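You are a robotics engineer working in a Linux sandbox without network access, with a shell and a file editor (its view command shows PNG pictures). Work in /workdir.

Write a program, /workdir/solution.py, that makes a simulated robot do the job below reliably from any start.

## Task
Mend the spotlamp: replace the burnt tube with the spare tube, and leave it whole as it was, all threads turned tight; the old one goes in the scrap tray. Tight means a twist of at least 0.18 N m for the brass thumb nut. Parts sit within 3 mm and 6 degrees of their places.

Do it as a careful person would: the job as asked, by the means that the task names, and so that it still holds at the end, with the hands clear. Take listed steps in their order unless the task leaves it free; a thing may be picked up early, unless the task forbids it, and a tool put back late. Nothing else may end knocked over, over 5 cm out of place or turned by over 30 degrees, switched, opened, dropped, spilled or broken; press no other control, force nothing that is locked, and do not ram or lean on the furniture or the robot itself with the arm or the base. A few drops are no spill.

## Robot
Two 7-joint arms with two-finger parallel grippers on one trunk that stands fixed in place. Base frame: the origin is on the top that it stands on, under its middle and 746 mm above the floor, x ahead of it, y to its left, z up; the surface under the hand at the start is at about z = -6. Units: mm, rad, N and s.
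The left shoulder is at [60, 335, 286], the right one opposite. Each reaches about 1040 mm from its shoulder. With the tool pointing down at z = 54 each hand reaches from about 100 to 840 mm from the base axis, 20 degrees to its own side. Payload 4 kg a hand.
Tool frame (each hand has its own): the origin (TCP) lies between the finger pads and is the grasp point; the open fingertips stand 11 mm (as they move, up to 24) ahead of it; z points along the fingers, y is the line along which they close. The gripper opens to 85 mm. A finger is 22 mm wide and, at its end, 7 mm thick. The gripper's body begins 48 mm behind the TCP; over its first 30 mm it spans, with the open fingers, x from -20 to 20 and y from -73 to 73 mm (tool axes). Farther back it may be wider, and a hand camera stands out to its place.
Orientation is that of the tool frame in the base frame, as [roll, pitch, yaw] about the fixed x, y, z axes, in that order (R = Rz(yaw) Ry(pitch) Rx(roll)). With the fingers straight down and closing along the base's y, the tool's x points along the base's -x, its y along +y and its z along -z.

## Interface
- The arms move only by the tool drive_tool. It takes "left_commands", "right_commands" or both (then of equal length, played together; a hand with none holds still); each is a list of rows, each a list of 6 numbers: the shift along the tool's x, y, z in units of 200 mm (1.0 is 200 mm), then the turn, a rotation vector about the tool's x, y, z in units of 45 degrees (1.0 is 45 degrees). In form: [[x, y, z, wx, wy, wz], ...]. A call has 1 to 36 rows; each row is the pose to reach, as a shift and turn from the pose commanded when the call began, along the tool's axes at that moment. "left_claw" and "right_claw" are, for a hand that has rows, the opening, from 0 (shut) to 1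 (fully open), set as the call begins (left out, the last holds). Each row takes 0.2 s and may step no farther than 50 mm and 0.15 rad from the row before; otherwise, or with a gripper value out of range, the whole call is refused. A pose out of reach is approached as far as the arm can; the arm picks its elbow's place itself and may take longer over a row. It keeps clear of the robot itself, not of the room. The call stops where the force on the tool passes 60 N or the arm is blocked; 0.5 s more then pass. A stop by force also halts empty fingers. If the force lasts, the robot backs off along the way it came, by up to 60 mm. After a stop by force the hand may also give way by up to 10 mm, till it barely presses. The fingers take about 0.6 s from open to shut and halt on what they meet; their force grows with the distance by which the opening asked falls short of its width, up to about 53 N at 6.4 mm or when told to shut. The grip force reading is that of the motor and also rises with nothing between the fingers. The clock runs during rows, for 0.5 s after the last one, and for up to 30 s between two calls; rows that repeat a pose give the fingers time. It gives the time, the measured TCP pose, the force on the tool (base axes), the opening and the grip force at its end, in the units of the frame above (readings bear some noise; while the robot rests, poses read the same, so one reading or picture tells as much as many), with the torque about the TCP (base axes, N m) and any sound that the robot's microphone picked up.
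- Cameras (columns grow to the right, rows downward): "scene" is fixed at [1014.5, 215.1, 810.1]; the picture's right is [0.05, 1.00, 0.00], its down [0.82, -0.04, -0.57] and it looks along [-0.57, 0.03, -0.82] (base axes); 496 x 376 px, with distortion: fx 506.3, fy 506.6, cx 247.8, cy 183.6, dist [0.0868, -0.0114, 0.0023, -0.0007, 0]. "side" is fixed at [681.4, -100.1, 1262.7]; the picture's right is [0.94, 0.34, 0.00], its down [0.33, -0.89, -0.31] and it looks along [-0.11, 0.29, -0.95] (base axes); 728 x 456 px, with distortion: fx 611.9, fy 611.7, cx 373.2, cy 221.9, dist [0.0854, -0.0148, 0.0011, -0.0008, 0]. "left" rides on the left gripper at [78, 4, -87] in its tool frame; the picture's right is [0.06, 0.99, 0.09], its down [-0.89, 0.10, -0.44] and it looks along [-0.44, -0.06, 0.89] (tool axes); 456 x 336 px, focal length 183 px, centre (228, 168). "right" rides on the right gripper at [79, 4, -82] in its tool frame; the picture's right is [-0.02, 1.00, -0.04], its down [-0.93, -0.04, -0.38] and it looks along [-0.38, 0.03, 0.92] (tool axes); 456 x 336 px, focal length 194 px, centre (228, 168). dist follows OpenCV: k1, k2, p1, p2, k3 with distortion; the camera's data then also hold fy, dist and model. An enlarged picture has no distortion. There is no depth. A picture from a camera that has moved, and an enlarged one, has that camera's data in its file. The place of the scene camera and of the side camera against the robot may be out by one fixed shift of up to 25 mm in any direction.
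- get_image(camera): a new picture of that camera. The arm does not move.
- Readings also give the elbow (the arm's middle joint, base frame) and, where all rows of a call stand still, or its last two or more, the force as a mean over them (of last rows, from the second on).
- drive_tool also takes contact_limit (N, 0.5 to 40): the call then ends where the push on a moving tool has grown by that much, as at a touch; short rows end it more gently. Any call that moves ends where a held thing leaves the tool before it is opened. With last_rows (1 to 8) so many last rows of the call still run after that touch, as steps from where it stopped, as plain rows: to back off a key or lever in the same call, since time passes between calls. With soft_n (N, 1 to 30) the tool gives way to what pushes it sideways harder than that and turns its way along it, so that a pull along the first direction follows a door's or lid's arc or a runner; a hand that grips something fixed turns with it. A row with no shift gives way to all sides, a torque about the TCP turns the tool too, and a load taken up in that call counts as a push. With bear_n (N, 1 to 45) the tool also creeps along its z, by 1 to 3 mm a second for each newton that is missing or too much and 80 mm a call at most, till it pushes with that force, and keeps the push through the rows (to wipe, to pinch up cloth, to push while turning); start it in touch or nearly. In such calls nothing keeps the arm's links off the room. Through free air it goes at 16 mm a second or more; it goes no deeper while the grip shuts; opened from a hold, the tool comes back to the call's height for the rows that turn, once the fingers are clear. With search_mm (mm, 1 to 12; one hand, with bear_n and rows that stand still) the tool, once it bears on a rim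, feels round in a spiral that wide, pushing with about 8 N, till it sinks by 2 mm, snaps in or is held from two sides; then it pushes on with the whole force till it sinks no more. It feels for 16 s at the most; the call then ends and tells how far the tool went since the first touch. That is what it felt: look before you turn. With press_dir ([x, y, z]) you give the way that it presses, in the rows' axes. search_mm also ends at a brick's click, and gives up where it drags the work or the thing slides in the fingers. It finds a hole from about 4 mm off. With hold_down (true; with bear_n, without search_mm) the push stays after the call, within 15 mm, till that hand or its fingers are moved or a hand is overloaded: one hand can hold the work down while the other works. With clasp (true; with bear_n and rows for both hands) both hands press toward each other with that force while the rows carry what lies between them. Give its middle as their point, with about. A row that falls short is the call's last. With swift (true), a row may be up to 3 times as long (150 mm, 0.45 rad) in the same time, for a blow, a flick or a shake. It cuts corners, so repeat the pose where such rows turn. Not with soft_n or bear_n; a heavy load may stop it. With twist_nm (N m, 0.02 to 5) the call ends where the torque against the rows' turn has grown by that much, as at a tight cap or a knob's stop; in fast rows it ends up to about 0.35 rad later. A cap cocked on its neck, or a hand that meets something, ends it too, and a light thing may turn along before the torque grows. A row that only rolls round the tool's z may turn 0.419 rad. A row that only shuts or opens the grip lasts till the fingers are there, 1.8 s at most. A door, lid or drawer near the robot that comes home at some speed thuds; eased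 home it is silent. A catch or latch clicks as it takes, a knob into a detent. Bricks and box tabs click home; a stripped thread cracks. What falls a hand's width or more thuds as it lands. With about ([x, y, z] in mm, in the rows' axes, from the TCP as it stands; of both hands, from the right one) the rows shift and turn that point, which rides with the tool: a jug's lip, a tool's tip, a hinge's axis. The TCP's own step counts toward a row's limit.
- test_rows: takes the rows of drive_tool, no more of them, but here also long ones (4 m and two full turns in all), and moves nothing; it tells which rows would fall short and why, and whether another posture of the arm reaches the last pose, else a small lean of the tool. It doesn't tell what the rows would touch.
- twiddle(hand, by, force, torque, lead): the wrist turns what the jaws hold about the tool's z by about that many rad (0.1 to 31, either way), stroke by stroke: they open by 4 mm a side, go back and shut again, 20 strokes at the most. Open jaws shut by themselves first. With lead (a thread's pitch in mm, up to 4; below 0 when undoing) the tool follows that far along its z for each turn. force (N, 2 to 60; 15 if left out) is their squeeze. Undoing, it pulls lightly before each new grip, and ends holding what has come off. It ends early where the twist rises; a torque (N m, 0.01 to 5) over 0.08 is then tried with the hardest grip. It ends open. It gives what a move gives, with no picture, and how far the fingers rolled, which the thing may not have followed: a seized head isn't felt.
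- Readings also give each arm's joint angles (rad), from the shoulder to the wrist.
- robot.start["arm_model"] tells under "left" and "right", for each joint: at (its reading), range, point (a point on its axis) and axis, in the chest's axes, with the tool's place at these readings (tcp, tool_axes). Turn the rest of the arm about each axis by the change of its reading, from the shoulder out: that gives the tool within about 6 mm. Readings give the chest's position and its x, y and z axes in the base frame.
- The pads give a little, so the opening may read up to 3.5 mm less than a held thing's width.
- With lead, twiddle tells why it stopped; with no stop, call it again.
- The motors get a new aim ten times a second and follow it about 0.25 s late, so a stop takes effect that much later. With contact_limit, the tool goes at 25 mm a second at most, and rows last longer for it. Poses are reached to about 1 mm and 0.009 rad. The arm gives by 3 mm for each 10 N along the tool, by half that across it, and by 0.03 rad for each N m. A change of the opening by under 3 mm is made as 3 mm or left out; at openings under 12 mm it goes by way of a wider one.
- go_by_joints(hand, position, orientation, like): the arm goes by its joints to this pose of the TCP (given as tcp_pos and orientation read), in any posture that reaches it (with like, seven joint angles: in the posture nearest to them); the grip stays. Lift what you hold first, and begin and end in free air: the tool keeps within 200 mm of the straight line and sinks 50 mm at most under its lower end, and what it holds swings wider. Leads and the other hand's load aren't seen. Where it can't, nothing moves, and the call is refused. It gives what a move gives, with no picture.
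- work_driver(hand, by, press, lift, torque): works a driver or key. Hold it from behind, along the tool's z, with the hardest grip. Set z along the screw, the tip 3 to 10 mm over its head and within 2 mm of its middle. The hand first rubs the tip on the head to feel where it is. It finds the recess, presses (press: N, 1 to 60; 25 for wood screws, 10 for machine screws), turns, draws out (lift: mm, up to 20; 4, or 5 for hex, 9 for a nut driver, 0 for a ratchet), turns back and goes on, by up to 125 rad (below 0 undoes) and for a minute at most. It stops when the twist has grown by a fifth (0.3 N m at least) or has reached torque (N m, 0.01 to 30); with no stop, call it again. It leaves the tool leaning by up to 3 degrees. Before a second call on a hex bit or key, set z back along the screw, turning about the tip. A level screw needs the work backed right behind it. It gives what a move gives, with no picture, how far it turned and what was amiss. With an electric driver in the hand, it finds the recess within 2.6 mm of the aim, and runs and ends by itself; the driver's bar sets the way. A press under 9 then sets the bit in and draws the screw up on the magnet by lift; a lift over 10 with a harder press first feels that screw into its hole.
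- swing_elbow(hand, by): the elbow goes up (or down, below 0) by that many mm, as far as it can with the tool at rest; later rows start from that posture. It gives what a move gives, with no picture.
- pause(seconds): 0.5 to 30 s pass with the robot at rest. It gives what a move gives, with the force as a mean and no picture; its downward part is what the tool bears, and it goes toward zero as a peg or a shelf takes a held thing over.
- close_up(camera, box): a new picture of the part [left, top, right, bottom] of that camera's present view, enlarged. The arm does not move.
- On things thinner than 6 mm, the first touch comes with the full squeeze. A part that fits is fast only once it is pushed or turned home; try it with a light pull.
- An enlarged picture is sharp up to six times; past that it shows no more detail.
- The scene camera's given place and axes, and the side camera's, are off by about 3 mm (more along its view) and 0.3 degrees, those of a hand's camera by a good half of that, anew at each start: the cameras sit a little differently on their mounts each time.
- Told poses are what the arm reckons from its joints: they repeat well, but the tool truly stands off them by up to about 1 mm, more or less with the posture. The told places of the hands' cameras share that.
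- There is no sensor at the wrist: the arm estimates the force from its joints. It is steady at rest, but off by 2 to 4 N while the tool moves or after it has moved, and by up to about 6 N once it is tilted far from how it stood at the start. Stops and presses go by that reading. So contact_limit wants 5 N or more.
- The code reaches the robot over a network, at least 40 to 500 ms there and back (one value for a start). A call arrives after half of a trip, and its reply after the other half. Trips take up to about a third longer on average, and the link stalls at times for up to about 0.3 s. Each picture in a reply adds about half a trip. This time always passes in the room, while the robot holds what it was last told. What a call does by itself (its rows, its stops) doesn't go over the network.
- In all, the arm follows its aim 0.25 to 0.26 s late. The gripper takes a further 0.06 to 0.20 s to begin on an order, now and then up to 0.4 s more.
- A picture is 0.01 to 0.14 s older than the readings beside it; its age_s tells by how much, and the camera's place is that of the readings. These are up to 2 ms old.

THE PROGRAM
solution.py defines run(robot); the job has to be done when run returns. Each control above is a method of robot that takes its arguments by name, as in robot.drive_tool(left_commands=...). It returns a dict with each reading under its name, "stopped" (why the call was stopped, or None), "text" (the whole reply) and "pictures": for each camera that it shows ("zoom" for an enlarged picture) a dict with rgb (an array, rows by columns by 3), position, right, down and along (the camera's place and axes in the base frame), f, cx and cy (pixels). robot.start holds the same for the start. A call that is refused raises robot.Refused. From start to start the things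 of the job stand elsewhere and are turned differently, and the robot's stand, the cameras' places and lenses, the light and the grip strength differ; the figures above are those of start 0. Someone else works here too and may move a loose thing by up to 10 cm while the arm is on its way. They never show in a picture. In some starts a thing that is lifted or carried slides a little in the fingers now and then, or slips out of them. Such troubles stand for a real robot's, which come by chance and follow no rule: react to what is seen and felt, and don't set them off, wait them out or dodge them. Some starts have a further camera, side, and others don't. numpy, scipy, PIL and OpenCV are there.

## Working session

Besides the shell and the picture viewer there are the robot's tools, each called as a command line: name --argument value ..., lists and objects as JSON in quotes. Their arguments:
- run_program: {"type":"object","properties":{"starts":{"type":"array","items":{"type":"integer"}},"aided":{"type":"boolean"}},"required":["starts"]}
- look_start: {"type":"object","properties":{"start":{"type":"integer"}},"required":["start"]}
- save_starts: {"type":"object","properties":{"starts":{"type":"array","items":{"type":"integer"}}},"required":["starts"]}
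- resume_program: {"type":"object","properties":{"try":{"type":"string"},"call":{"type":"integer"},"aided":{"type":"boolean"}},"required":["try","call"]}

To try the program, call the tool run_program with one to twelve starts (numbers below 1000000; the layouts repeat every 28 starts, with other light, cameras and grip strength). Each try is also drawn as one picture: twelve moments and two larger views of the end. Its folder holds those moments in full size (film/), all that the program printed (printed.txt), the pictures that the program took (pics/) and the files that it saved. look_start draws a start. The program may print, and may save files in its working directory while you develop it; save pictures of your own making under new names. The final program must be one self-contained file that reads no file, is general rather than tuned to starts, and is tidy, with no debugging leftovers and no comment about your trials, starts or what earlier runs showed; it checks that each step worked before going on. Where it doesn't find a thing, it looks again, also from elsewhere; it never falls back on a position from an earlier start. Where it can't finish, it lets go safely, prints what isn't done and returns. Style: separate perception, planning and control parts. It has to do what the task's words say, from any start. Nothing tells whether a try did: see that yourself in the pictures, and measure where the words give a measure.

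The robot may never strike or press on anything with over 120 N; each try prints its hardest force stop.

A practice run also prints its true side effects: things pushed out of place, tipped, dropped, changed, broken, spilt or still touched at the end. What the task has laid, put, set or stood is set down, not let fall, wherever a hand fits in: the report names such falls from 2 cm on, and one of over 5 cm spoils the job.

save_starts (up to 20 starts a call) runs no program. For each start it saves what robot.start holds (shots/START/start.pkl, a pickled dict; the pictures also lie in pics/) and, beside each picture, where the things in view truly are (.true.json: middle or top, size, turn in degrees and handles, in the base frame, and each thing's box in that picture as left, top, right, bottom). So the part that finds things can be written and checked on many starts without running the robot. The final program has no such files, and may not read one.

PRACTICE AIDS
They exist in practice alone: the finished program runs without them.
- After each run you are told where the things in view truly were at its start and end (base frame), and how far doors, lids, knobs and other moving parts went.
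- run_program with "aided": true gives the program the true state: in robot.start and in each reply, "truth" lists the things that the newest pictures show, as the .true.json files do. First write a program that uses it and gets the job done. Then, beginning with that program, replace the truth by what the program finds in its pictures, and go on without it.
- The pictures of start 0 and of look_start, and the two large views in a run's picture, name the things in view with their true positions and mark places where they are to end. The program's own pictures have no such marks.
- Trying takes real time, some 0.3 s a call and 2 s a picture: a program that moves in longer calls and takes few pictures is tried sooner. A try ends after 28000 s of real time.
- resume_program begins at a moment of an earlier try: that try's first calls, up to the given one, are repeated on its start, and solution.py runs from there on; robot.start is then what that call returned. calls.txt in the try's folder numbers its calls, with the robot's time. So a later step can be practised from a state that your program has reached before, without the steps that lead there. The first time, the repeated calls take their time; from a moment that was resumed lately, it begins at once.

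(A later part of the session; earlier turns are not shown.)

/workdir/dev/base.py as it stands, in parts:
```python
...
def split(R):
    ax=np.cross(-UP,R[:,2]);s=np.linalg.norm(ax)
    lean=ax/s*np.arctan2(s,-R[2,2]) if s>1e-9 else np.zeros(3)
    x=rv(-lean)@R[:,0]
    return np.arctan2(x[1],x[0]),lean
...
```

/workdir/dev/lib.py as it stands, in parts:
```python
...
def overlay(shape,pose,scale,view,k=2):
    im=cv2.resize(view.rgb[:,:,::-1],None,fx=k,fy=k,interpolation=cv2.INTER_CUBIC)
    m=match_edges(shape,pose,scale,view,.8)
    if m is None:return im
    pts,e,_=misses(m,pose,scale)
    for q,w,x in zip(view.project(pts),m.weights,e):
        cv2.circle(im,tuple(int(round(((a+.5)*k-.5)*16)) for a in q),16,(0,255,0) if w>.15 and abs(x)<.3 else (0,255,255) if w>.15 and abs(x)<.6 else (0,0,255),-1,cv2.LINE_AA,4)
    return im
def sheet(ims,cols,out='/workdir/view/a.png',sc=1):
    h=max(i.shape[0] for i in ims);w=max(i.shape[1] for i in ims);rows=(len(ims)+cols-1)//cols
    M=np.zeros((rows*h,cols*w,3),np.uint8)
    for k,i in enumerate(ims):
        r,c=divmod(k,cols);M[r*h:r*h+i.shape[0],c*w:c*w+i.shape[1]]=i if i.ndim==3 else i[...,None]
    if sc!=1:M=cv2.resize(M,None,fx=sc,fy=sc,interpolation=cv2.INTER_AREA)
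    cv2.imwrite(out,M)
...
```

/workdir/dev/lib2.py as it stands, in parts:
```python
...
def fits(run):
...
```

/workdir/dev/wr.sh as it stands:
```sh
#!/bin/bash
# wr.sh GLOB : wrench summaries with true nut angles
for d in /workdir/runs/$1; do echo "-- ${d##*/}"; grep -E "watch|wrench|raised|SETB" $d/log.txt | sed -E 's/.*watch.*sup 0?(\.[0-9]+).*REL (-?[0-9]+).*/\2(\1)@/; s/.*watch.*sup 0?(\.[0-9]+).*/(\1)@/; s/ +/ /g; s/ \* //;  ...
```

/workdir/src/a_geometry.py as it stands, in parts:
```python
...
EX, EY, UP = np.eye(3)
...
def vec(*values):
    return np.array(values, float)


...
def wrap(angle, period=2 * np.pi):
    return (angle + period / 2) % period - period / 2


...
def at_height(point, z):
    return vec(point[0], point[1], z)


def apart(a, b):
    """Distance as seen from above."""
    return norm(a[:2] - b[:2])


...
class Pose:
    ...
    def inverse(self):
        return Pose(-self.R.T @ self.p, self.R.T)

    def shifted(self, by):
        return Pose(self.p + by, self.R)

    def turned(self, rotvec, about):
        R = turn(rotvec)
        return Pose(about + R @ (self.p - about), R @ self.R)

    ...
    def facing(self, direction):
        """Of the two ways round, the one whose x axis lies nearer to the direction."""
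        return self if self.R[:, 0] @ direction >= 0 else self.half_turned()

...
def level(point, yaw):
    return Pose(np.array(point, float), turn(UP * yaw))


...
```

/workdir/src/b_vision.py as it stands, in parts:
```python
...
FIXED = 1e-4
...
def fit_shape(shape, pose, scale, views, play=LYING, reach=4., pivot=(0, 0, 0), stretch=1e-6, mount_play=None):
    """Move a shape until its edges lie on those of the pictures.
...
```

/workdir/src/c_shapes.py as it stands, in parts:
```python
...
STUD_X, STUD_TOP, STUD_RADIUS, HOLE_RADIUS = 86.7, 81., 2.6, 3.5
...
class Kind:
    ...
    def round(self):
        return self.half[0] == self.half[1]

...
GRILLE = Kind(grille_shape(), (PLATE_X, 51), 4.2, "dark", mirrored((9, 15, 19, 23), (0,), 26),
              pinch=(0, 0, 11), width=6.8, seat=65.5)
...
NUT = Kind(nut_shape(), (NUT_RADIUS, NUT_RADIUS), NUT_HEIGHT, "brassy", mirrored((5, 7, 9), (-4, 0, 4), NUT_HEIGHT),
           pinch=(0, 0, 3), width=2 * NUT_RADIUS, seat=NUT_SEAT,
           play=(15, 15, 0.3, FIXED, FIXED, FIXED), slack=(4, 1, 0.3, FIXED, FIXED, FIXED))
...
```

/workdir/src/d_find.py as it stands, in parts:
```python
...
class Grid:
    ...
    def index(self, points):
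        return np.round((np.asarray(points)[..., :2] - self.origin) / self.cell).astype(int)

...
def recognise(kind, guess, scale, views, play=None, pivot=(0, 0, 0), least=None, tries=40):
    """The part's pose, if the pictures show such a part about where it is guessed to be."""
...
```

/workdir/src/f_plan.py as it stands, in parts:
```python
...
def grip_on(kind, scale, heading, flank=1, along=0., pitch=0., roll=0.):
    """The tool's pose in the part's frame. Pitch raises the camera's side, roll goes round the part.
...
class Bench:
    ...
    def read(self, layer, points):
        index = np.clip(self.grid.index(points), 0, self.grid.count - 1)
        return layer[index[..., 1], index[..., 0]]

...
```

```bash
cd /workdir && for r in 22 3; do echo "#### $r"; awk '/== step 11/{f=1} f' runs/036_start$r/log.txt | grep -E "watch|twidd|wrench|raised|==|bear_n" | sed -E "s/.*watch GRILLE (\[[^]]*\]) yaw (\S+).*sup (\S+).*(REL.*)/   w \2 \3 \4/; s/^([0-9]+) twidd.*'by': (\S+),.*'torque': (\S+),.* w (\S+) g.*e[0-9]+ (STOP)?.*rolled: (\S+)'.*/\1 tw by \2 T \3 \5 \6/; s/^([0-9]+) drive.*(\{.*\}).*F (\[[^]]*\]).*/\1 \2 \3/" | cut -c1-90 | tr '\n' ';'; echo; done; dev/wr.sh '036_start69'
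```

```text
#### 22
== step 11 do_up_nut ['far thumb nut'] call 347;368 tw by 16.0 T 0.06  15.708;370 tw by 16.0 T 0.06  13.09;372 tw by 16.0 T 0.06 STOP 2.234;374 tw by 16.0 T 0.06 STOP 0.017;   w 31.8 0.62 REL -105;377 tw by 0.15 T 0.13 STOP 0.0;   w 31.5 0.62 REL -107;381 tw by 0.15 T 0.32  0.157;   w 28.8 0.65 REL -113;385 {'bear_n': 10} [-7.6, 2.6, 11.7];   w 28.9 0.65 REL -113;   w 27.2 0.66 REL -117;   w 27.2 0.69 REL -122;   w 24.4 0.77 REL -125;393 {'bear_n': 17} [-4.9, 1.6, 16.7];   w 24.3 0.77 REL -125;   w 22.6 0.77 REL -125;   w 22.5 0.79 REL -126;  * wrench 0.389 0.111 17;  * raised 0.664;== step 12 do_up_nut ['near thumb nut'] call 403;421 {'bear_n': 8, 'search': 3} [-1.9, 0.4, 1.0];424 tw by 16.0 T 0.06  15.882;428 tw by 16.0 T 0.06  13.265;431 tw by 16.0 T 0.06 STOP 1.815;434 tw by 16.0 T 0.06 STOP 0.017;   w 22.0 0.56 REL 170;437 tw by 0.15 T 0.13  0.157;   w 18.1 0.65 REL 162;441 {'bear_n': 17} [-7.4, 2.8, 15.9];   w 17.7 0.52 REL 162;   w 20.6 0.57 REL 157;   w 17.2 0.60 REL 154;   w 13.7 0.57 REL 150;   w 14.2 0.55 REL 146;  * wrench 0.383 0.017 17;  * raised 0.722;
#### 3
== step 11 do_up_nut ['far thumb nut'] call 302;326 {'bear_n': 8, 'search': 3} [-1.6, -3.9, 7.7];329 tw by 16.0 T 0.04  16.005;332 tw by 16.0 T 0.04 STOP 7.819;334 tw by 16.0 T 0.04 STOP 3.997;336 tw by 16.0 T 0.04 STOP 0.681;338 tw by 16.0 T 0.04 STOP 0.646;341 tw by 16.0 T 0.04 STOP 1.431;343 tw by 16.0 T 0.04 STOP 0.035;   w 41.2 0.64 REL -126;346 tw by 0.15 T 0.13  0.157;   w 40.3 0.75 REL -135;349 tw by 0.15 T 0.13  0.157;   w 40.0 0.80 REL -144;352 tw by 0.15 T 0.13  0.157;   w 40.4 0.83 REL -152;356 tw by 16.0 T 0.06 STOP 7.365;358 tw by 16.0 T 0.06 STOP 0.454;360 tw by 16.0 T 0.06 STOP 0.314;362 tw by 16.0 T 0.06 STOP 3.438;364 tw by 16.0 T 0.06 STOP 0.367;366 tw by 16.0 T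 0.06 STOP 0.035;   w 39.1 0.82 REL 166;369 tw by 0.15 T 0.13 STOP 0.0;   w 38.0 0.81 REL 161;374 tw by 0.15 T 0.32  0.157;   w 33.2 0.84 REL 157;378 {'bear_n': 10} [0.8, -1.2, 8.0];   w 33.1 0.86 REL 158;   w 31.9 0.83 REL 155;   w 30.4 0.85 REL 151;   w 27.7 0.86 REL 149;386 {'bear_n': 17} [-2.5, -1.0, 14.4];   w 27.8 0.87 REL 149;   w 26.9 0.83 REL 146;   w 23.1 0.83 REL 144;392 {'bear_n': 24} [-3.2, -0.9, 23.6];   w 23.1 0.85 REL 144;   w 21.3 0.83 REL 141;  * wrench 0.392 0.208 24;  * raised 1.205;== step 12 do_up_nut ['near thumb nut'] call 400;422 tw by 16.0 T 0.06  16.005;425 tw by 16.0 T 0.06  13.439;427 tw by 16.0 T 0.06  13.265;430 tw by 16.0 T 0.06 STOP 3.194;432 tw by 16.0 T 0.06 STOP 0.035;   w 20.7 0.79 REL -134;435 tw by 0.15 T 0.13  0.157;   w 20.2 0.73 REL -142;438 tw by 0.15 T 0.13 STOP 0.0;441 {'bear_n': 24} [-4.8, 2.5, 24.9];   w 18.1 0.72 REL -142;   w 19.4 0.70 REL -147;   w 19.4 0.68 REL -153;   w 19.3 0.63 REL -158;   w 18.8 0.64 REL -163;  * wrench 0.365 0.035 24;  * raised 1.523;
-- 036_start69
-171(.39) 102(.87) 79(.88) 56(.87) 33(.89) 55(.89) 78(.87) 101(.86) 124(.74) 148(.75) 170(.88) -167(.84) -144(.76) -121(.91) -98(.89) -75(.78) 176(.87) 179(.92) 156(.89) 133(.78) 110(.85) 133(.81) 156(.89) 179(.92) -158(.87) -135(.65) -112(.74) -89(.86) -66(.89) -43(.93) -20(.91) 3(.88) 50(.65) 42(.75) 34(.80) 26(.86) 10(.93) 1(.90) 0(.90) raised 1.181
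31(.89) 24(.88) 17(.95) 11(.96) 0(.87) -6(.89) -13(.80) -13(.89) -14(.90) -19(.90) -21(.85) -22(.87) -22(.85) -25(.85) wrench .362 .138 17 raised .399
```

```bash
cd /workdir && awk '/== step 1 /{f=1} /== step 3 /{f=0} f' runs/036_start69/log.txt | grep -vE "^[0-9]+ drive l 2  " | sed -E "s/ j1 .*e[0-9]+//; s/'force': 50.0, //; s/'TRUE', //; s/tilt \S+ d \[[^]]*\]//" | cut -c1-235 | sed -n 8,42p
```

```text
61 drive l 8 {'contac': 6.5} t 94.3 [610.5, 483.5, 98.1] h15.2 [0.  0.1] F [-0.9, -1.1, 2.2] Tz 0.23 w 38.9 g 0.1 j 0.48  
  * short 0.102 [ 0.24 -0.11]
62 drive l 3  t 95.7 [610.5, 483.4, 98.1] h15.2 [0.  0.1] F [-0.9, -1.0, 2.3] Tz 0.24 w 38.9 g 0.1 j 0.482  
63 twidd l 0 {'by': -16.0, 'torque': 0.04, 'lead': -1.0} t 168.3 [610.4, 483.8, 99.7] h-145.4 [-0.1  0.2] F [-0.6, -1.0, 0.5] Tz 0.09 w 38.2 g 0.1 j -2.866  ['fingers rolled: -9.774']
64 drive l 7  t 170.5 [610.6, 483.3, 99.7] h176.7 [ 0.2 -0.1] F [-1.3, -0.1, 1.3] Tz 0.07 w 38.2 g 0.0 j -2.267  
65 twidd l 0 {'by': -16.0, 'torque': 0.04, 'lead': -1.0} t 234.2 [610.0, 483.4, 101.4] h-153.9 [ 0.6 -0.1] F [-0.3, -0.5, 1.4] Tz -0.02 w 38.2 g 0.1 j -2.803  ['fingers rolled: -9.948']
66 drive l 7  t 236.5 [610.1, 483.7, 101.9] h171.7 [ 0.  -0.1] F [-0.9, -0.2, 1.2] Tz 0.14 w 38.2 g 0.0 j -2.267  
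67 twidd l 0 {'by': -16.0, 'torque': 0.04, 'lead': -1.0} t 317.4 [609.0, 485.6, 103.1] h38.3 [-0.1  0.3] F [-0.9, 0.0, 1.2] Tz 0.02 w 38.2 g 0.1 j -0.298 STOP the twist at the wrist rose to the torque asked for ['fingers rolled: -10.14
68 drive l 3  t 318.8 [610.4, 483.5, 103.3] h38.4 [ 0.1 -0.2] F [-0.8, -0.3, 0.8] Tz 0.06 w 38.2 g 0.2 j -0.304  
69 twidd l 0 {'by': -16.0, 'torque': 0.04, 'lead': -1.0} t 331.9 [609.2, 485.4, 104.2] h45.6 [0.1 0.1] F [-1.1, -1.2, 0.9] Tz -0.11 w 38.2 g 0.0 j -0.408 STOP the twist at the wrist rose to the torque asked for ['fingers rolled: -0.035
  * #6 watch GRILLE [580.91 395.06  68.25] yaw 70.9  sup 0.39 col 0.17 ([563.0, 395.0, 82.0], 65.0, 0, 67.0) REL -171
71 drive l 3  t 334.0 [610.2, 483.9, 104.4] h45.6 [0.1 0.1] F [-1.4, -1.2, 1.2] Tz -0.04 w 38.2 g 0.1 j -0.412  
72 twidd l 0 {'by': -0.15, 'torque': 0.13, 'lead': -1.0} t 347.4 [608.4, 486.5, 104.5] h51.2 [0.4 0.7] F [-1.3, -0.5, 0.3] Tz 0.01 w 37.4 g 0.1 j -0.496 STOP the twist at the wrist rose to the torque asked for ['fingers rolled: -0.017'
73 drive l 15  t 351.2 [606.5, 483.5, 104.6] h-46.5 [-0.3  0.2] F [-4.7, -5.2, 2.4] Tz -0.04 w 38.2 g 3.0 j 0.958  
74 drive l 3 {'left_c': 0.0} t 352.9 [606.1, 481.8, 105.5] h-46.5 [-0.5  0.2] F [-6.1, -7.2, 5.3] Tz 0.06 w 24.8 g 61.4 j 0.958  
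  * #7 watch GRILLE [571.33 395.27  66.51] yaw 67.4  sup 0.87 col 0.43 ([572.0, 393.0, 82.0], 68.0, 0, 67.0) REL 102
76 drive l 3  t 355.2 [606.6, 482.0, 105.5] h-69.3 [-0.4  0.5] F [-5.9, -6.7, 4.6] Tz -0.02 w 24.8 g 61.7 j 1.295  
  * #8 watch GRILLE [571.69 395.01  66.76] yaw 67.4  sup 0.88 col 0.50 ([572.0, 393.0, 82.0], 68.0, 0, 67.0) REL 79
78 drive l 3  t 357.4 [607.3, 482.1, 105.4] h-92.4 [-0.2  0.5] F [-3.5, -6.8, 4.2] Tz 0.06 w 24.8 g 62.0 j 1.637  
  * #9 watch GRILLE [571.55 394.54  66.67] yaw 67.4  sup 0.87 col 0.42 ([572.0, 394.0, 82.0], 68.0, 0, 67.0) REL 56
80 drive l 3  t 359.7 [607.8, 482.0, 105.4] h-115.2 [0.1 0.5] F [-3.3, -6.0, 2.8] Tz -0.05 w 24.8 g 61.6 j 1.976  
  * #10 watch GRILLE [571.65 394.35  67.02] yaw 67.3  sup 0.89 col 0.53 ([572.0, 394.0, 82.0], 68.0, 0, 67.0) REL 33
82 drive l 3  t 361.9 [607.4, 482.5, 105.4] h-92.5 [-0.4  0.4] F [-5.2, -5.5, 4.1] Tz 0.15 w 24.8 g 61.5 j 1.644  
  * #11 watch GRILLE [572.11 395.13  66.99] yaw 67.6  sup 0.89 col 0.42 ([573.0, 394.0, 82.0], 68.0, 0, 67.0) REL 55
84 drive l 3  t 364.1 [606.9, 482.5, 105.5] h-69.3 [-0.5  0.3] F [-3.3, -6.2, 4.0] Tz 0.01 w 24.8 g 61.7 j 1.3  
  * #12 watch GRILLE [572.07 395.07  66.75] yaw 67.7  sup 0.87 col 0.48 ([573.0, 394.0, 82.0], 68.0, 0, 67.0) REL 78
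86 drive l 3  t 366.3 [606.2, 482.1, 105.7] h-46.6 [-0.5  0.1] F [-6.0, -7.5, 2.5] Tz -0.04 w 24.8 g 61.4 j 0.963  
  * #13 watch GRILLE [571.9  395.09  66.67] yaw 67.7  sup 0.86 col 0.41 ([573.0, 394.0, 82.0], 68.0, 0, 67.0) REL 101
88 drive l 3  t 368.5 [605.8, 481.7, 105.8] h-23.6 [-0.5 -0.1] F [-6.1, -6.0, 2.1] Tz 0.04 w 24.8 g 62.0 j 0.623  
  * #14 watch GRILLE [571.38 395.33  66.26] yaw 67.7  sup 0.74 col 0.40 ([573.0, 394.0, 82.0], 68.0, 0, 67.0) REL 124
90 drive l 3  t 370.9 [606.1, 481.6, 105.9] h-0.9 [-0.5  0. ] F [-8.5, -7.6, 5.7] Tz 0.2 w 24.8 g 61.6 j 0.286  
  * #15 watch GRILLE [571.22 396.15  67.46] yaw 67.1  sup 0.75 col 0.35 ([572.0, 395.0, 82.0], 68.0, 0, 67.0) REL 148
92 drive l 3  t 373.2 [606.2, 481.3, 105.8] h22.0 [-0.5  0. ] F [-5.2, -7.5, 4.3] Tz -0.03 w 24.8 g 61.4 j -0.052  
  * #16 watch GRILLE [570.88 396.04  68.06] yaw 67.2  sup 0.88 col 0.55 ([572.0, 395.0, 82.0], 68.0, 0, 67.0) REL 170
94 drive l 3  t 375.3 [607.1, 481.5, 106.0] h45.0 [-0.5  0.3] F [-4.6, -6.2, 3.2] Tz 0.22 w 24.8 g 62.4 j -0.393  
```

```bash
cd /workdir && cat > dev/watch.py <<'E'
import re,glob,sys,numpy as np
R=[]
for f in sum((glob.glob(f'/workdir/runs/{g}/log.txt') for g in sys.argv[1:]),[]):
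    for l in open(f):
        m=re.match(r'(\d+) \w+ [lr] .* t [\d.]+ (\[.*?\]) h(\S+) ',l)
        if m: p=eval(m[2]);h=float(m[3])
        m=re.search(r'#(\d+) watch GRILLE \[(.*?)\] yaw (\S+).*sup (\S+) col (\S+) \(.TRUE., (\[.*?\]), (\S+),',l)
        if m:
            c=eval(m[6]);rel=(h-np.degrees(np.arctan2(c[1]-p[1],c[0]-p[0]))+180)%360-180
            R.append((f.split('/')[-2],int(m[1]),rel,float(m[4]),(float(m[3])-float(m[7])+90)%180-90))
A=np.array([r[2:] for r in R])
for lo in range(0,180,20):
    s=A[(abs(A[:,0])>=lo)&(abs(A[:,0])<lo+20)]
    if len(s): print(lo,len(s),'sup',np.percentile(s[:,1],[0,10,50]).round(2),'err',np.percentile(abs(s[:,2]),[50,90,100]).round(1))
print([(r[0][-7:],r[1],round(r[2]),r[3],round(r[4],1)) for r in R if r[3]<0.6 or abs(r[4])>2])
E
python3 dev/watch.py '036_*' '033_*'
```

```text
0 67 sup [0.76 0.83 0.89] err [0.2 0.8 1.6]
20 48 sup [0.79 0.83 0.88] err [0.3 0.5 1. ]
40 34 sup [0.8  0.81 0.86] err [0.5 0.8 1. ]
60 43 sup [0.64 0.68 0.77] err [0.5 0.8 1.1]
80 41 sup [0.52 0.6  0.66] err [0.4 0.9 2. ]
100 35 sup [0.55 0.62 0.71] err [0.2 1.  3.6]
120 50 sup [0.67 0.8  0.88] err [0.3 0.8 1.2]
140 62 sup [0.68 0.76 0.84] err [0.3 0.9 1.2]
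160 59 sup [0.39 0.72 0.79] err [0.5 1.  5.9]
[('start69', 6, 163, 0.39, 5.9), ('start22', 83, -88, 0.56, 2.0), ('start22', 85, -98, 0.52, 0.7), ('start22', 86, -103, 0.57, 3.6), ('start22', 88, -110, 0.57, 0.7), ('start22', 89, -114, 0.55, 2.2), ('start73', 88, 95, 0.57, 0.3)]
```

```bash
cd /workdir && python3 - <<'E'
import sys
sys.argv=['x']
exec(open('dev/lib2.py').read())
ims=[]
for run,idx in (('036_start22',(83,86,89)),('036_start69',(6,))):
    F,P,get,_=fits(run)
    for i in idx:
        kind,g,f,s,V=get(i);ims+=[overlay(kind.shape,f,s,v,1) for v in V]
sheet(ims,4)
E
```

```text
(no output)
```

View /workdir/view/a.png

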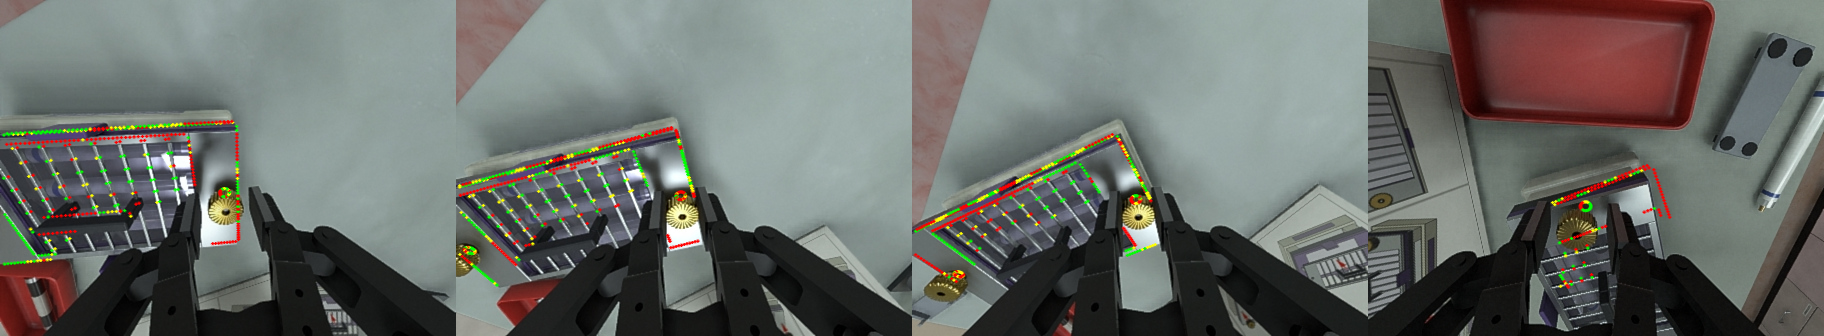

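```bash
cd /workdir && cat > dev/watch2.py <<'E'
import sys,re
from multiprocessing import Pool
args=sys.argv[1:];sys.argv=['x']
exec(open('dev/lib2.py').read())
def trace(*a): pass
def job(d):
    run=d.split('/')[-1];F,P,get,_=fits(run);out=[]
    for l in open(d+'/log.txt'):
        m=re.search(r'#(\d+) watch GRILLE .*\(.TRUE., (\[.*?\]), (\S+),',l)
        if not m: continue
        kind,seat,f,s,V=get(int(m[1]));T=level(at_height(vec(*eval(m[2])),seat.p[2]),np.radians(float(m[3]))).facing(seat.R[:,0])
        tool=V[0].tool
        stud=min((vec(x,0,0)*s for x in (-STUD_X,STUD_X)),key=lambda p:apart(seat(p),tool.p))
        err=lambda p:(apart(p(stud),T(stud)),abs(np.degrees(wrap(p.yaw-T.yaw))))
        old=fit_shape(GRILLE.shape,f,s,V,(.01,.01,.01,FIXED,FIXED,FIXED),1.)
        g=level((tool*grip_on(NUT,s,0.).inverse()).p,0.)
        n=recognise(NUT,g,s,V,(4,4,.3)+(FIXED,)*3,least=0.55,tries=10)
        c=n.p if n else g.p
        s2=seat.shifted(at_height(c-seat(stud),0))
        fit=max((fit_shape(GRILLE.shape,s2.turned(a*UP,s2(stud)),s,V,(1.5,1.5,1,.01,.01,.1),r,stud) for a in np.linspace(-.5,.5,21) for r in (3.,)),key=lambda f:f.support+f.snugness)
        out.append((run,int(m[1]),old.support,*err(f),n is not None,apart(c,T(stud)),fit.support,*err(fit.pose)))
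    return out
R=sum(Pool(8).map(job,sum((glob.glob('/workdir/runs/'+g) for g in args),[])),[])
A=np.array([r[2:] for r in R],float);np.set_printoptions(precision=2,suppress=True,linewidth=200)
print('oldsup studerr yawerr | nut found, err | sup studerr yawerr');print(np.percentile(A,[0,2,10,50,90,98,100],axis=0))
for r in R:
    if r[7]<0.65 or r[8]>2.6 or r[9]>2: print(r[:2],np.array(r[2:],float))
E
nproc; time python3 dev/watch2.py '036_*' '033_*'
```

```text
2
oldsup studerr yawerr | nut found, err | sup studerr yawerr
[[  0.37   0.07   0.     0.     0.09   0.41   0.09   0.  ]
 [  0.6    0.21   0.01   1.     0.19   0.56   0.18   0.01]
 [  0.68   0.4    0.07   1.     0.49   0.66   0.37   0.06]
 [  0.84   0.89   0.34   1.     1.43   0.82   0.91   0.35]
 [  0.9    1.94   0.88   1.     3.27   0.9    2.38   0.9 ]
 [  0.92 291.52   1.29   1.   290.81   0.93 291.44   1.48]
 [  0.94 292.12   5.93   1.   292.9    0.95 292.05   5.04]]
('036_start73', 68) [0.67 0.77 0.36 1.   0.47 0.64 0.72 0.33]
('036_start3', 84) [0.7  0.64 1.91 1.   2.01 0.59 2.51 0.15]
('036_start3', 86) [0.68 0.68 0.6  1.   1.71 0.62 2.67 0.38]
('036_start3', 87) [0.63 0.51 0.7  1.   1.26 0.62 2.28 0.49]
('036_start3', 88) [0.64 1.77 0.25 1.   2.47 0.61 1.16 0.25]
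('036_start81', 72) [0.71 0.28 0.36 1.   0.86 0.65 0.32 0.16]
('036_start69', 15) [0.75 0.83 0.92 1.   1.78 0.76 2.82 0.85]
('036_start22', 66) [0.62 1.19 0.85 1.   0.73 0.62 1.16 0.87]
('036_start22', 68) [0.66 0.43 0.85 1.   1.4  0.65 0.64 0.97]
('036_start22', 69) [0.64 0.67 0.87 1.   1.1  0.65 0.64 0.87]
('036_start22', 83) [0.56 6.3  1.95 1.   0.27 0.63 1.34 1.19]
('036_start22', 85) [ 0.51  6.63  0.71  1.   11.21  0.57 11.06  1.63]
('036_start22', 86) [ 0.57  8.68  3.61  1.    9.7   0.41 12.4   3.19]
('036_start22', 87) [0.6  5.47 1.16 1.   9.9  0.58 9.39 1.47]
('036_start22', 88) [ 0.57  6.11  0.72  1.   10.69  0.45 10.66  2.14]
('036_start22', 89) [ 0.57  5.66  2.23  1.    9.87  0.49 12.34  0.11]
('036_start71', 77) [0.84 1.55 0.29 1.   8.33 0.74 6.3  0.42]
('033_start58', 61) [0.85 1.35 0.49 1.   8.55 0.73 7.41 0.61]
('033_start58', 63) [0.88 1.95 0.32 1.   3.08 0.64 2.38 0.46]
('033_start58', 66) [0.79 1.46 0.45 1.   4.61 0.78 2.79 0.02]
('033_start58', 82) [0.85 0.84 0.45 1.   3.28 0.73 2.77 0.42]
('033_start58', 83) [0.84 1.12 0.63 1.   3.38 0.74 3.   0.69]
('033_start58', 84) [0.83 1.45 0.71 1.   3.37 0.72 3.31 0.81]
('033_start58', 85) [0.87 0.61 0.04 1.   3.27 0.67 2.67 1.14]
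('033_start58', 86) [0.92 1.01 0.03 1.   3.78 0.68 3.06 1.32]
('033_start64', 71) [0.89 0.99 0.17 1.   3.64 0.76 2.76 0.3 ]
('033_start63', 62) [ 0.88  1.37  0.88  1.    9.14  0.6  11.06  0.49]
('033_start68', 65) [  0.85 292.12   0.09   1.   292.9    0.86 291.91   0.11]
('033_start68', 66) [  0.88 291.99   0.19   1.   292.58   0.88 292.05   0.16]
('033_start68', 67) [  0.89 291.79   0.41   1.   292.57   0.92 291.83   0.41]
('033_start68', 68) [  0.93 291.69   0.38   1.   292.25   0.93 291.71   0.37]
('033_start68', 69) [  0.91 291.56   0.25   1.   291.99   0.91 291.59   0.25]
('033_start68', 70) [  0.8  291.81   0.32   1.   292.24   0.81 291.27   0.39]
('033_start68', 78) [  0.94 291.56   0.45   1.   290.92   0.87 291.23   0.04]
('033_start68', 79) [  0.89 291.22   0.11   1.   290.5    0.88 291.62   0.05]
('033_start68', 80) [  0.86 290.8    0.06   1.   290.83   0.87 290.79   0.04]
('033_start68', 81) [  0.79 291.42   0.01   1.   290.83   0.8  291.37   0.04]
('033_start68', 82) [  0.8  291.51   0.11   1.   290.79   0.81 291.48   0.1 ]
('033_start68', 83) [  0.75 291.41   0.2    1.   290.69   0.79 291.42   0.32]
('033_start68', 84) [  0.91 291.88   0.1    1.   290.46   0.93 291.8    0.07]
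('033_start68', 85) [  0.87 291.44   0.22   1.   290.69   0.84 291.28   0.39]
('033_start68', 86) [  0.85 291.2    0.05   1.   290.81   0.87 291.13   0.04]
('033_start68', 87) [  0.82 291.02   0.06   1.   290.74   0.8  291.34   0.  ]
('033_start68', 88) [  0.83 291.82   0.47   1.   290.61   0.84 291.74   0.29]
('033_start60', 78) [0.64 2.49 0.6  1.   2.33 0.63 2.37 0.59]
('033_start71', 94) [ 0.84  1.27  0.02  1.   11.97  0.49 13.1   0.57]
('033_start71', 100) [ 0.87  1.4   0.08  1.   11.97  0.49  9.25  5.04]
('033_start71', 103) [0.69 1.16 0.27 1.   2.52 0.64 1.38 0.72]
('033_start71', 119) [ 0.78  1.34  0.8   1.   11.63  0.44 12.07  0.83]
('033_start71', 144) [ 0.8   1.05  0.21  1.   11.88  0.46 11.38  0.58]
('033_start71', 150) [ 0.82  0.88  0.16  1.   11.8   0.47 11.21  0.07]
('033_start71', 151) [0.78 0.77 0.16 1.   5.47 0.63 4.54 0.1 ]
('033_start71', 153) [0.66 0.9  0.17 1.   3.06 0.61 1.3  0.35]
('033_start71', 172) [0.81 0.74 0.82 1.   2.38 0.55 2.95 0.85]
('033_start67', 9) [0.72 0.2  0.13 1.   1.16 0.59 0.69 0.33]
('033_start67', 16) [0.59 1.14 0.04 1.   0.94 0.59 0.76 0.04]
('033_start67', 28) [0.62 0.85 0.05 1.   1.23 0.6  1.18 0.29]
('033_start73', 87) [0.68 0.12 0.54 1.   1.16 0.6  0.87 0.55]
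('033_start73', 88) [0.58 0.35 0.26 1.   0.99 0.61 0.52 0.34]
real	1m53.636s
user	3m32.186s
sys	0m0.392s
```

```bash
cd /workdir && python3 - <<'E'
s=open('dev/watch2.py').read()
a=s.index("        g=level((tool");b=s.index("        out.append")
s=s[:a]+"""        n=None;c=seat(stud)
        best=lambda starts,r:max((fit_shape(GRILLE.shape,st,s,V,(4,4,1,.01,.01,.1),r,stud) for st in starts),key=lambda f:f.support+f.snugness)
        fit=best([f]+[level(seat(stud),f.yaw+a)*Pose(-stud,np.eye(3)) for a in (-.03,0,.03)]+[level(at_height(tool.p,seat.p[2]),f.yaw+a)*Pose(-stud,np.eye(3)) for a in (-.03,0,.03)],2.)
"""+s[b:]
s=s.replace("R=sum(Pool(8)","R=sum(Pool(2)").replace("A=np.array","R=[r for r in R if r[3]<50];A=np.array").replace("r[7]<0.65 or","r[7]<0.58 or r[3]>4 or")
open('dev/watch3.py','w').write(s)
E
time python3 dev/watch3.py '036_*' '033_*'
```

```text
oldsup studerr yawerr | nut found, err | sup studerr yawerr
[[0.37 0.07 0.   0.   0.07 0.39 0.06 0.  ]
 [0.59 0.21 0.01 0.   0.18 0.63 0.19 0.02]
 [0.68 0.38 0.07 0.   0.4  0.69 0.39 0.06]
 [0.83 0.86 0.35 0.   0.9  0.84 0.87 0.35]
 [0.9  1.78 0.89 0.   1.95 0.91 1.75 0.88]
 [0.92 3.63 1.4  0.   5.68 0.93 2.47 1.21]
 [0.94 9.72 5.93 0.   9.58 0.96 9.94 5.77]]
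('036_start3', 59) [0.62 4.46 0.17 0.   7.44 0.7  0.43 0.4 ]
('036_start69', 6) [0.37 9.72 5.93 0.   9.58 0.39 9.83 5.77]
('036_start22', 83) [0.56 6.3  1.95 0.   7.85 0.63 1.47 1.25]
('036_start22', 84) [0.63 9.36 1.15 0.   9.21 0.64 1.78 1.28]
('036_start22', 85) [0.51 6.63 0.71 0.   9.36 0.59 6.76 0.82]
('036_start22', 86) [0.57 8.68 3.61 0.   9.36 0.59 9.94 2.04]
('036_start22', 87) [0.6  5.47 1.16 0.   8.06 0.62 5.33 1.06]
('036_start22', 88) [0.57 6.11 0.72 0.   5.75 0.58 8.85 0.93]
('036_start22', 89) [0.57 5.66 2.23 0.   5.43 0.6  5.54 1.86]
real	0m31.810s
user	0m59.368s
sys	0m0.167s
```

```bash
cd /workdir && python3 - <<'E'
s=open('dev/watch3.py').read()
a=s.index("        fit=best([f]");b=s.index("        out.append")
s=s[:a]+"""        fit=best([f.shifted(o) for o in product((0,-4,4,-8,8),(0,-4,4,-8,8),(0,))],2.5)
"""+s[b:]
open('dev/watch3.py','w').write(s)
E
time python3 dev/watch3.py '036_*' '033_*'
```

```text
oldsup studerr yawerr | nut found, err | sup studerr yawerr
[[ 0.37  0.07  0.    0.    0.07  0.51  0.07  0.  ]
 [ 0.59  0.21  0.01  0.    0.18  0.64  0.17  0.02]
 [ 0.68  0.38  0.07  0.    0.4   0.68  0.39  0.07]
 [ 0.83  0.86  0.35  0.    0.9   0.84  0.9   0.34]
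 [ 0.9   1.78  0.89  0.    1.95  0.9   1.8   0.88]
 [ 0.92  3.63  1.4   0.    5.68  0.93  2.51  1.14]
 [ 0.94  9.72  5.93  0.    9.58  0.96 15.94  2.4 ]]
('036_start3', 59) [0.62 4.46 0.17 0.   7.44 0.71 0.47 0.41]
('036_start81', 73) [ 0.71  0.58  0.25  0.    0.28  0.74 11.8   0.15]
('036_start69', 6) [0.37 9.72 5.93 0.   9.58 0.51 1.62 2.4 ]
('036_start69', 15) [0.75 0.83 0.92 0.   0.18 0.76 2.91 0.87]
('036_start22', 83) [0.56 6.3  1.95 0.   7.85 0.65 1.26 0.73]
('036_start22', 84) [0.63 9.36 1.15 0.   9.21 0.65 1.71 1.22]
('036_start22', 85) [0.51 6.63 0.71 0.   9.36 0.61 1.38 0.77]
('036_start22', 86) [ 0.57  8.68  3.61  0.    9.36  0.61 15.94  2.36]
('036_start22', 87) [0.6  5.47 1.16 0.   8.06 0.7  0.46 0.14]
('036_start22', 88) [0.57 6.11 0.72 0.   5.75 0.69 1.14 0.85]
('036_start22', 89) [0.57 5.66 2.23 0.   5.43 0.67 0.92 0.64]
('036_start71', 65) [0.69 0.89 0.68 0.   0.7  0.73 4.76 0.55]
('033_start64', 85) [0.79 1.63 0.34 0.   0.58 0.79 3.35 0.46]
('033_start72', 85) [0.72 0.61 0.44 0.   0.57 0.78 3.11 0.31]
('033_start72', 86) [0.85 0.79 0.21 0.   0.62 0.81 2.79 0.12]
real	1m43.002s
user	3m14.244s
sys	0m0.139s
```

```bash
cd /workdir && sed -i 's/product((0,-4,4,-8,8),(0,-4,4,-8,8),(0,))/product((0,-5,5),(0,-5,5),(0,))/; s/key=lambda f:f.support+f.snugness)/key=lambda f:f.support+f.snugness-apart(f.pose(stud),tool.p)\/120)/' dev/watch3.py && python3 dev/watch3.py '036_*' '033_*'
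```

```text
oldsup studerr yawerr | nut found, err | sup studerr yawerr
[[0.37 0.07 0.   0.   0.07 0.4  0.07 0.  ]
 [0.59 0.21 0.01 0.   0.18 0.63 0.17 0.02]
 [0.68 0.38 0.07 0.   0.4  0.68 0.39 0.06]
 [0.83 0.86 0.35 0.   0.9  0.84 0.89 0.33]
 [0.9  1.78 0.89 0.   1.95 0.9  1.77 0.88]
 [0.92 3.63 1.4  0.   5.68 0.93 2.48 1.24]
 [0.94 9.72 5.93 0.   9.58 0.96 9.82 5.78]]
('036_start3', 59) [0.62 4.46 0.17 0.   7.44 0.7  0.47 0.42]
('036_start69', 6) [0.37 9.72 5.93 0.   9.58 0.4  9.82 5.78]
('036_start69', 15) [0.75 0.83 0.92 0.   0.18 0.76 2.91 0.87]
('036_start22', 83) [0.56 6.3  1.95 0.   7.85 0.63 1.26 0.74]
('036_start22', 84) [0.63 9.36 1.15 0.   9.21 0.63 9.4  1.15]
('036_start22', 85) [0.51 6.63 0.71 0.   9.36 0.66 1.61 1.02]
('036_start22', 86) [0.57 8.68 3.61 0.   9.36 0.56 8.58 3.55]
('036_start22', 87) [0.6  5.47 1.16 0.   8.06 0.71 0.48 0.16]
('036_start22', 88) [0.57 6.11 0.72 0.   5.75 0.68 1.12 0.76]
('036_start22', 89) [0.57 5.66 2.23 0.   5.43 0.59 5.74 1.97]
('033_start72', 85) [0.72 0.61 0.44 0.   0.57 0.79 3.13 0.33]
('033_start72', 86) [0.85 0.79 0.21 0.   0.62 0.81 2.81 0.13]
```

```bash
cd /workdir && grep -H -E "left the tool|SETBACK" runs/0{15,21,22,23,24,25,30,31,32,33,36}_*/log.txt 2>/dev/null | grep -vE "start70|start74|start77" | sed -E 's/runs\///; s/\/log.txt//; s/ h[-0-9.]+ \[.*STOP/ STOP/' | cut -c1-170 | uniq | head -50; grep -B6 -A1 "left the tool" runs/036_start73/log.txt | cut -c1-150 | head -9
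```

```text
015_start1:  * SETBACK the tube retainer does not show in the fingers as it should
015_start19:  * SETBACK the far thumb nut did not come off in the fingers: the twist at the wrist rose to the torque asked for
015_start19:  * SETBACK the far thumb nut is no longer where it was
015_start20:  * SETBACK there is no room on the table to lay the parts aside
022_start1:  * SETBACK the arm does not reach that far
022_start10:  * SETBACK something is in the way in the scrap tray
022_start10:  * SETBACK the burnt tube does not lie in the scrap tray
022_start10:  * SETBACK the fingers met something on their way to the burnt tube
022_start10:  * SETBACK the arm does not reach that far
022_start10:  * SETBACK the fingers met something on their way to the burnt tube
022_start19:  * SETBACK the arm does not reach that far
022_start19:  * SETBACK the far thumb nut did not come off in the fingers: the twist at the wrist rose to the torque asked for
022_start19:  * SETBACK the lamp has been moved
022_start20:  * SETBACK the far thumb nut did not come off in the fingers: the twist at the wrist rose to the torque asked for
022_start22:  * SETBACK the arm does not reach that far
022_start26:  * SETBACK the far thumb nut did not come off in the fingers: the twist at the wrist rose to the torque asked for
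022_start26:  * SETBACK the near thumb nut did not come off in the fingers: the twist at the wrist rose to the torque asked for
022_start26:  * SETBACK the fingers met something on their way to the spare tube
022_start6:  * SETBACK the tube retainer does not go onto the studs
022_start6:  * SETBACK the filter screen does not go onto the studs
022_start6:  * SETBACK the safety grille does not go onto the studs
022_start6:  * SETBACK the lamp has been moved
023_start1:149 drive l 8 {'contac': 10} t 578.1 [507.0, 348.1, 90.7] STOP stopped in row 5 (left hand): the held thing left the tool 
023_start1:  * SETBACK the tube retainer has left the fingers
023_start1:  * SETBACK the spare tube is no longer where it was
023_start10:  * SETBACK the lamp has been moved
023_start26:154 drive l 9 {'contac': 10} t 661.9 [559.0, 286.4, 113.0] STOP stopped in row 9 (left hand): the held thing left the tool 
023_start26:  * SETBACK the tube retainer has left the fingers
023_start26:  * SETBACK the spare tube is no longer where it was
023_start27:111 drive l 5 {'contac': 10} t 479.1 [503.9, 176.5, 114.6] STOP stopped in row 5 (left hand): the held thing left the tool 
023_start27:  * SETBACK the safety grille has left the fingers
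023_start27:  * SETBACK the fingers met something on their way to the spare tube
023_start8:  * SETBACK the lamp housing is not to be found
033_start58:  * SETBACK the lamp has been moved
033_start63:  * SETBACK the near thumb nut is no longer where it was
033_start64:  * SETBACK the lamp has been moved
033_start69:  * SETBACK the far thumb nut sticks
033_start71:  * SETBACK the lamp has been moved
033_start71:  * SETBACK the hand has met something
033_start73:  * SETBACK the far thumb nut does not run down to the grille
036_start22:  * SETBACK the spare tube is no longer where it was
036_start71:  * SETBACK the fingers missed the near thumb nut
036_start73:284 drive r 17  t 883.1 [290.8, -157.5, 143.4] STOP stopped in row 5 (right hand): the held thing left the tool 
036_start73:  * SETBACK stopped in row 5 (right hand): the held thing left the tool; the commanded pose is now the measured one
  * #50 recognise GRILLE [ 290.65 -158.09   -7.48] yaw 54.5 tilt 0.1 d [-0.06  0.03  0.14] sup 0.93 col 0.88 ('TRUE', [291.0, -158.0, 7.0], 55.0, 0, -
280 drive r 8 {'contac': 6.5} t 876.6 [291.1, -157.4, 28.1] h54.5 [-0.2 -0.1] F [-0.6, 0.8, 0.4] Tz 0.07 w 21.3 g 0.2 j -0.225 j1 1.1 e641  
  * short 0.085 [0.45 0.65]
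281 drive r 2  t 877.8 [290.8, -158.4, 28.5] h54.5 [-0.2 -0.1] F [-0.6, 0.9, 0.5] Tz 0.1 w 21.3 g 0.0 j -0.225 j1 1.1 e642  
282 drive r 3 {'right_': 0.0} t 879.6 [289.6, -158.1, 28.5] h54.5 [ 0.3 -0.1] F [0.0, 1.2, 1.1] Tz -0.09 w 7.6 g 60.6 j -0.225 j1 1.1 e642  
283 drive r 5 {'contac': 10} t 881.4 [290.4, -158.0, 50.2] h54.5 [ 0.3 -0.3] F [1.1, 1.3, -2.6] Tz 0.12 w 7.6 g 60.7 j -0.178 j1 1.0 e655  
284 drive r 17  t 883.1 [290.8, -157.5, 143.4] h54.6 [ 0.1 -0. ] F [-1.1, 1.9, -1.7] Tz -0.02 w 0.0 g 44.4 j 0.07 j1 0.8 e693 STOP stopped in row 5 (r
  * SETBACK stopped in row 5 (right hand): the held thing left the tool; the commanded pose is now the measured one
285 drive r 3 {'right_': 0.09} t 884.7 [290.8, -157.6, 143.3] h54.5 [0. 0.] F [-0.7, 2.2, -1.4] Tz -0.02 w 8.1 g 0.1 j 0.072 j1 0.8 e693  
```

```bash
cd /workdir && grep -B8 -A12 "SETBACK" runs/036_start71/log.txt | sed -E "s/ j1 .*e[0-9]+//; s/'TRUE', //; s/tilt \S+ d \[[^]]*\]//" | cut -c1-150; cat dev/ed.py; grep -n "def part_way" -A4 src/a_geometry.py
```

```text
  * #69 recognise NUT [515.3  -73.84  -8.91] yaw -0.0  sup 0.97 col 0.95 ([516.0, -74.0, -1.0], 1.0, 0, -8.0)
390 drive l 8 {'left_c': 0.44} t 1278.7 [515.2, -74.1, 50.2] h-0.4 [-0.2 -0.1] F [-1.6, -0.6, 0.5] Tz -0.03 w 37.4 g 0.2 j -0.674  
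  * #70 recognise NUT [515.63 -74.52  -8.89] yaw -0.0  sup 0.96 col 0.95 ([516.0, -74.0, -1.0], 1.0, 0, -8.0)
392 drive l 9 {'contac': 6.5} t 1281.4 [514.8, -74.0, 17.3] h-0.4 [-0.2 -0.1] F [-3.6, -0.1, 1.0] Tz 0.11 w 37.4 g 0.1 j -0.672  
  * short -0.258 [-0.5  -0.16]
393 drive l 2  t 1282.5 [515.9, -74.3, 17.5] h0.1 [-0.2 -0.1] F [-1.6, -1.6, 0.3] Tz 0.04 w 37.4 g 0.0 j -0.679  
394 drive l 2  t 1283.5 [515.6, -73.7, 17.8] h0.1 [ 0.3 -0.2] F [-2.8, -1.0, -0.2] Tz 0.0 w 37.4 g 0.1 j -0.684  
395 drive l 3 {'left_c': 0.0} t 1285.1 [515.6, -73.7, 17.7] h0.1 [ 0.3 -0.2] F [-2.9, -1.1, -0.2] Tz 0.0 w 0.0 g 37.1 j -0.684  
  * SETBACK the fingers missed the near thumb nut
396 drive l 3 {'left_c': 0.09} t 1286.5 [515.6, -73.7, 17.7] h0.1 [ 0.3 -0.2] F [-2.8, -0.9, -0.2] Tz 0.0 w 8.2 g 0.1 j -0.684  
397 drive l 5  t 1288.2 [515.0, -73.9, 48.0] h0.1 [ 0.3 -0.2] F [-3.2, -1.5, -0.9] Tz 0.0 w 8.2 g 0.1 j -0.688  
== step 12 do_up_nut ['near thumb nut'] call 397
398 drive l 11 {'left_c': 1.0} t 1291.1 [625.9, 71.0, 152.2] h45.5 [-0.1 -0. ] F [-1.4, -1.3, -0.5] Tz 0.06 w 85.0 g 0.0 j -1.103  
  * #71 recognise GRILLE [630.29  72.79  57.98] yaw 45.5  sup 0.92 col 0.88 ([631.0, 73.0, 73.0], 45.0, 0, 59.0)
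401 drive l 13 {'left_c': 1.0} t 1294.9 [435.5, -52.2, 72.2] h-13.2 [-0.1  0.1] F [-1.4, -1.3, 0.8] Tz 0.01 w 85.0 g 0.0 j -0.56  
  * #72 recognise NUT [515.3  -73.84  -8.79] yaw 0.0  sup 0.00 col 0.00 ([487.0, 6.0, -1.0], 3.0, 0, -8.0)
403 drive l 8 {'left_c': 1.0} t 1297.8 [506.7, -63.1, 176.6] h-41.8 [-0.1  0.2] F [-2.8, -1.0, 0.0] Tz -0.09 w 85.0 g 0.1 j -0.047  
  * rated [(np.float64(1.12), array([486.,   6.,  -9.]))]
408 drive l 12 {'left_c': 1.0} t 1301.7 [450.7, -3.9, 72.0] h19.5 [ 0.2 -0.2] F [-2.0, -0.2, -0.4] Tz 0.0 w 85.0 g 0.0 j -0.956  
  * #73 recognise NUT [486.41   5.7   -8.78] yaw -6.5  sup 0.91 col 0.95 ([487.0, 6.0, -1.0], 3.0, 0, -8.0)
410 drive l 27 {'left_c': 0.44} t 1308.0 [486.2, 5.1, 48.9] h-126.5 [0.  0.2] F [-2.0, -1.0, 0.1] Tz 0.01 w 37.4 g 0.0 j 1.194  
import re
def sub(f, old, new, n=1):
    p='/workdir/src/'+f; s=open(p).read()
    assert s.count(old)==n, (f, s.count(old), old)
    open(p,'w').write(s.replace(old,new))
def between(f, a, b, new):
    p='/workdir/src/'+f; s=open(p).read()
    assert s.count(a)==1, (f,a,s.count(a))
    i=s.index(a); j=s.index(b,i+1)
    open(p,'w').write(s[:i]+new+s[j:])
91:    def part_way(self, share):
92-        return Pose(share * self.p, turn(share * turn_of(self.R)))
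93-
94-    def half_turned(self):
95-        """The same place, turned end for end."""
```

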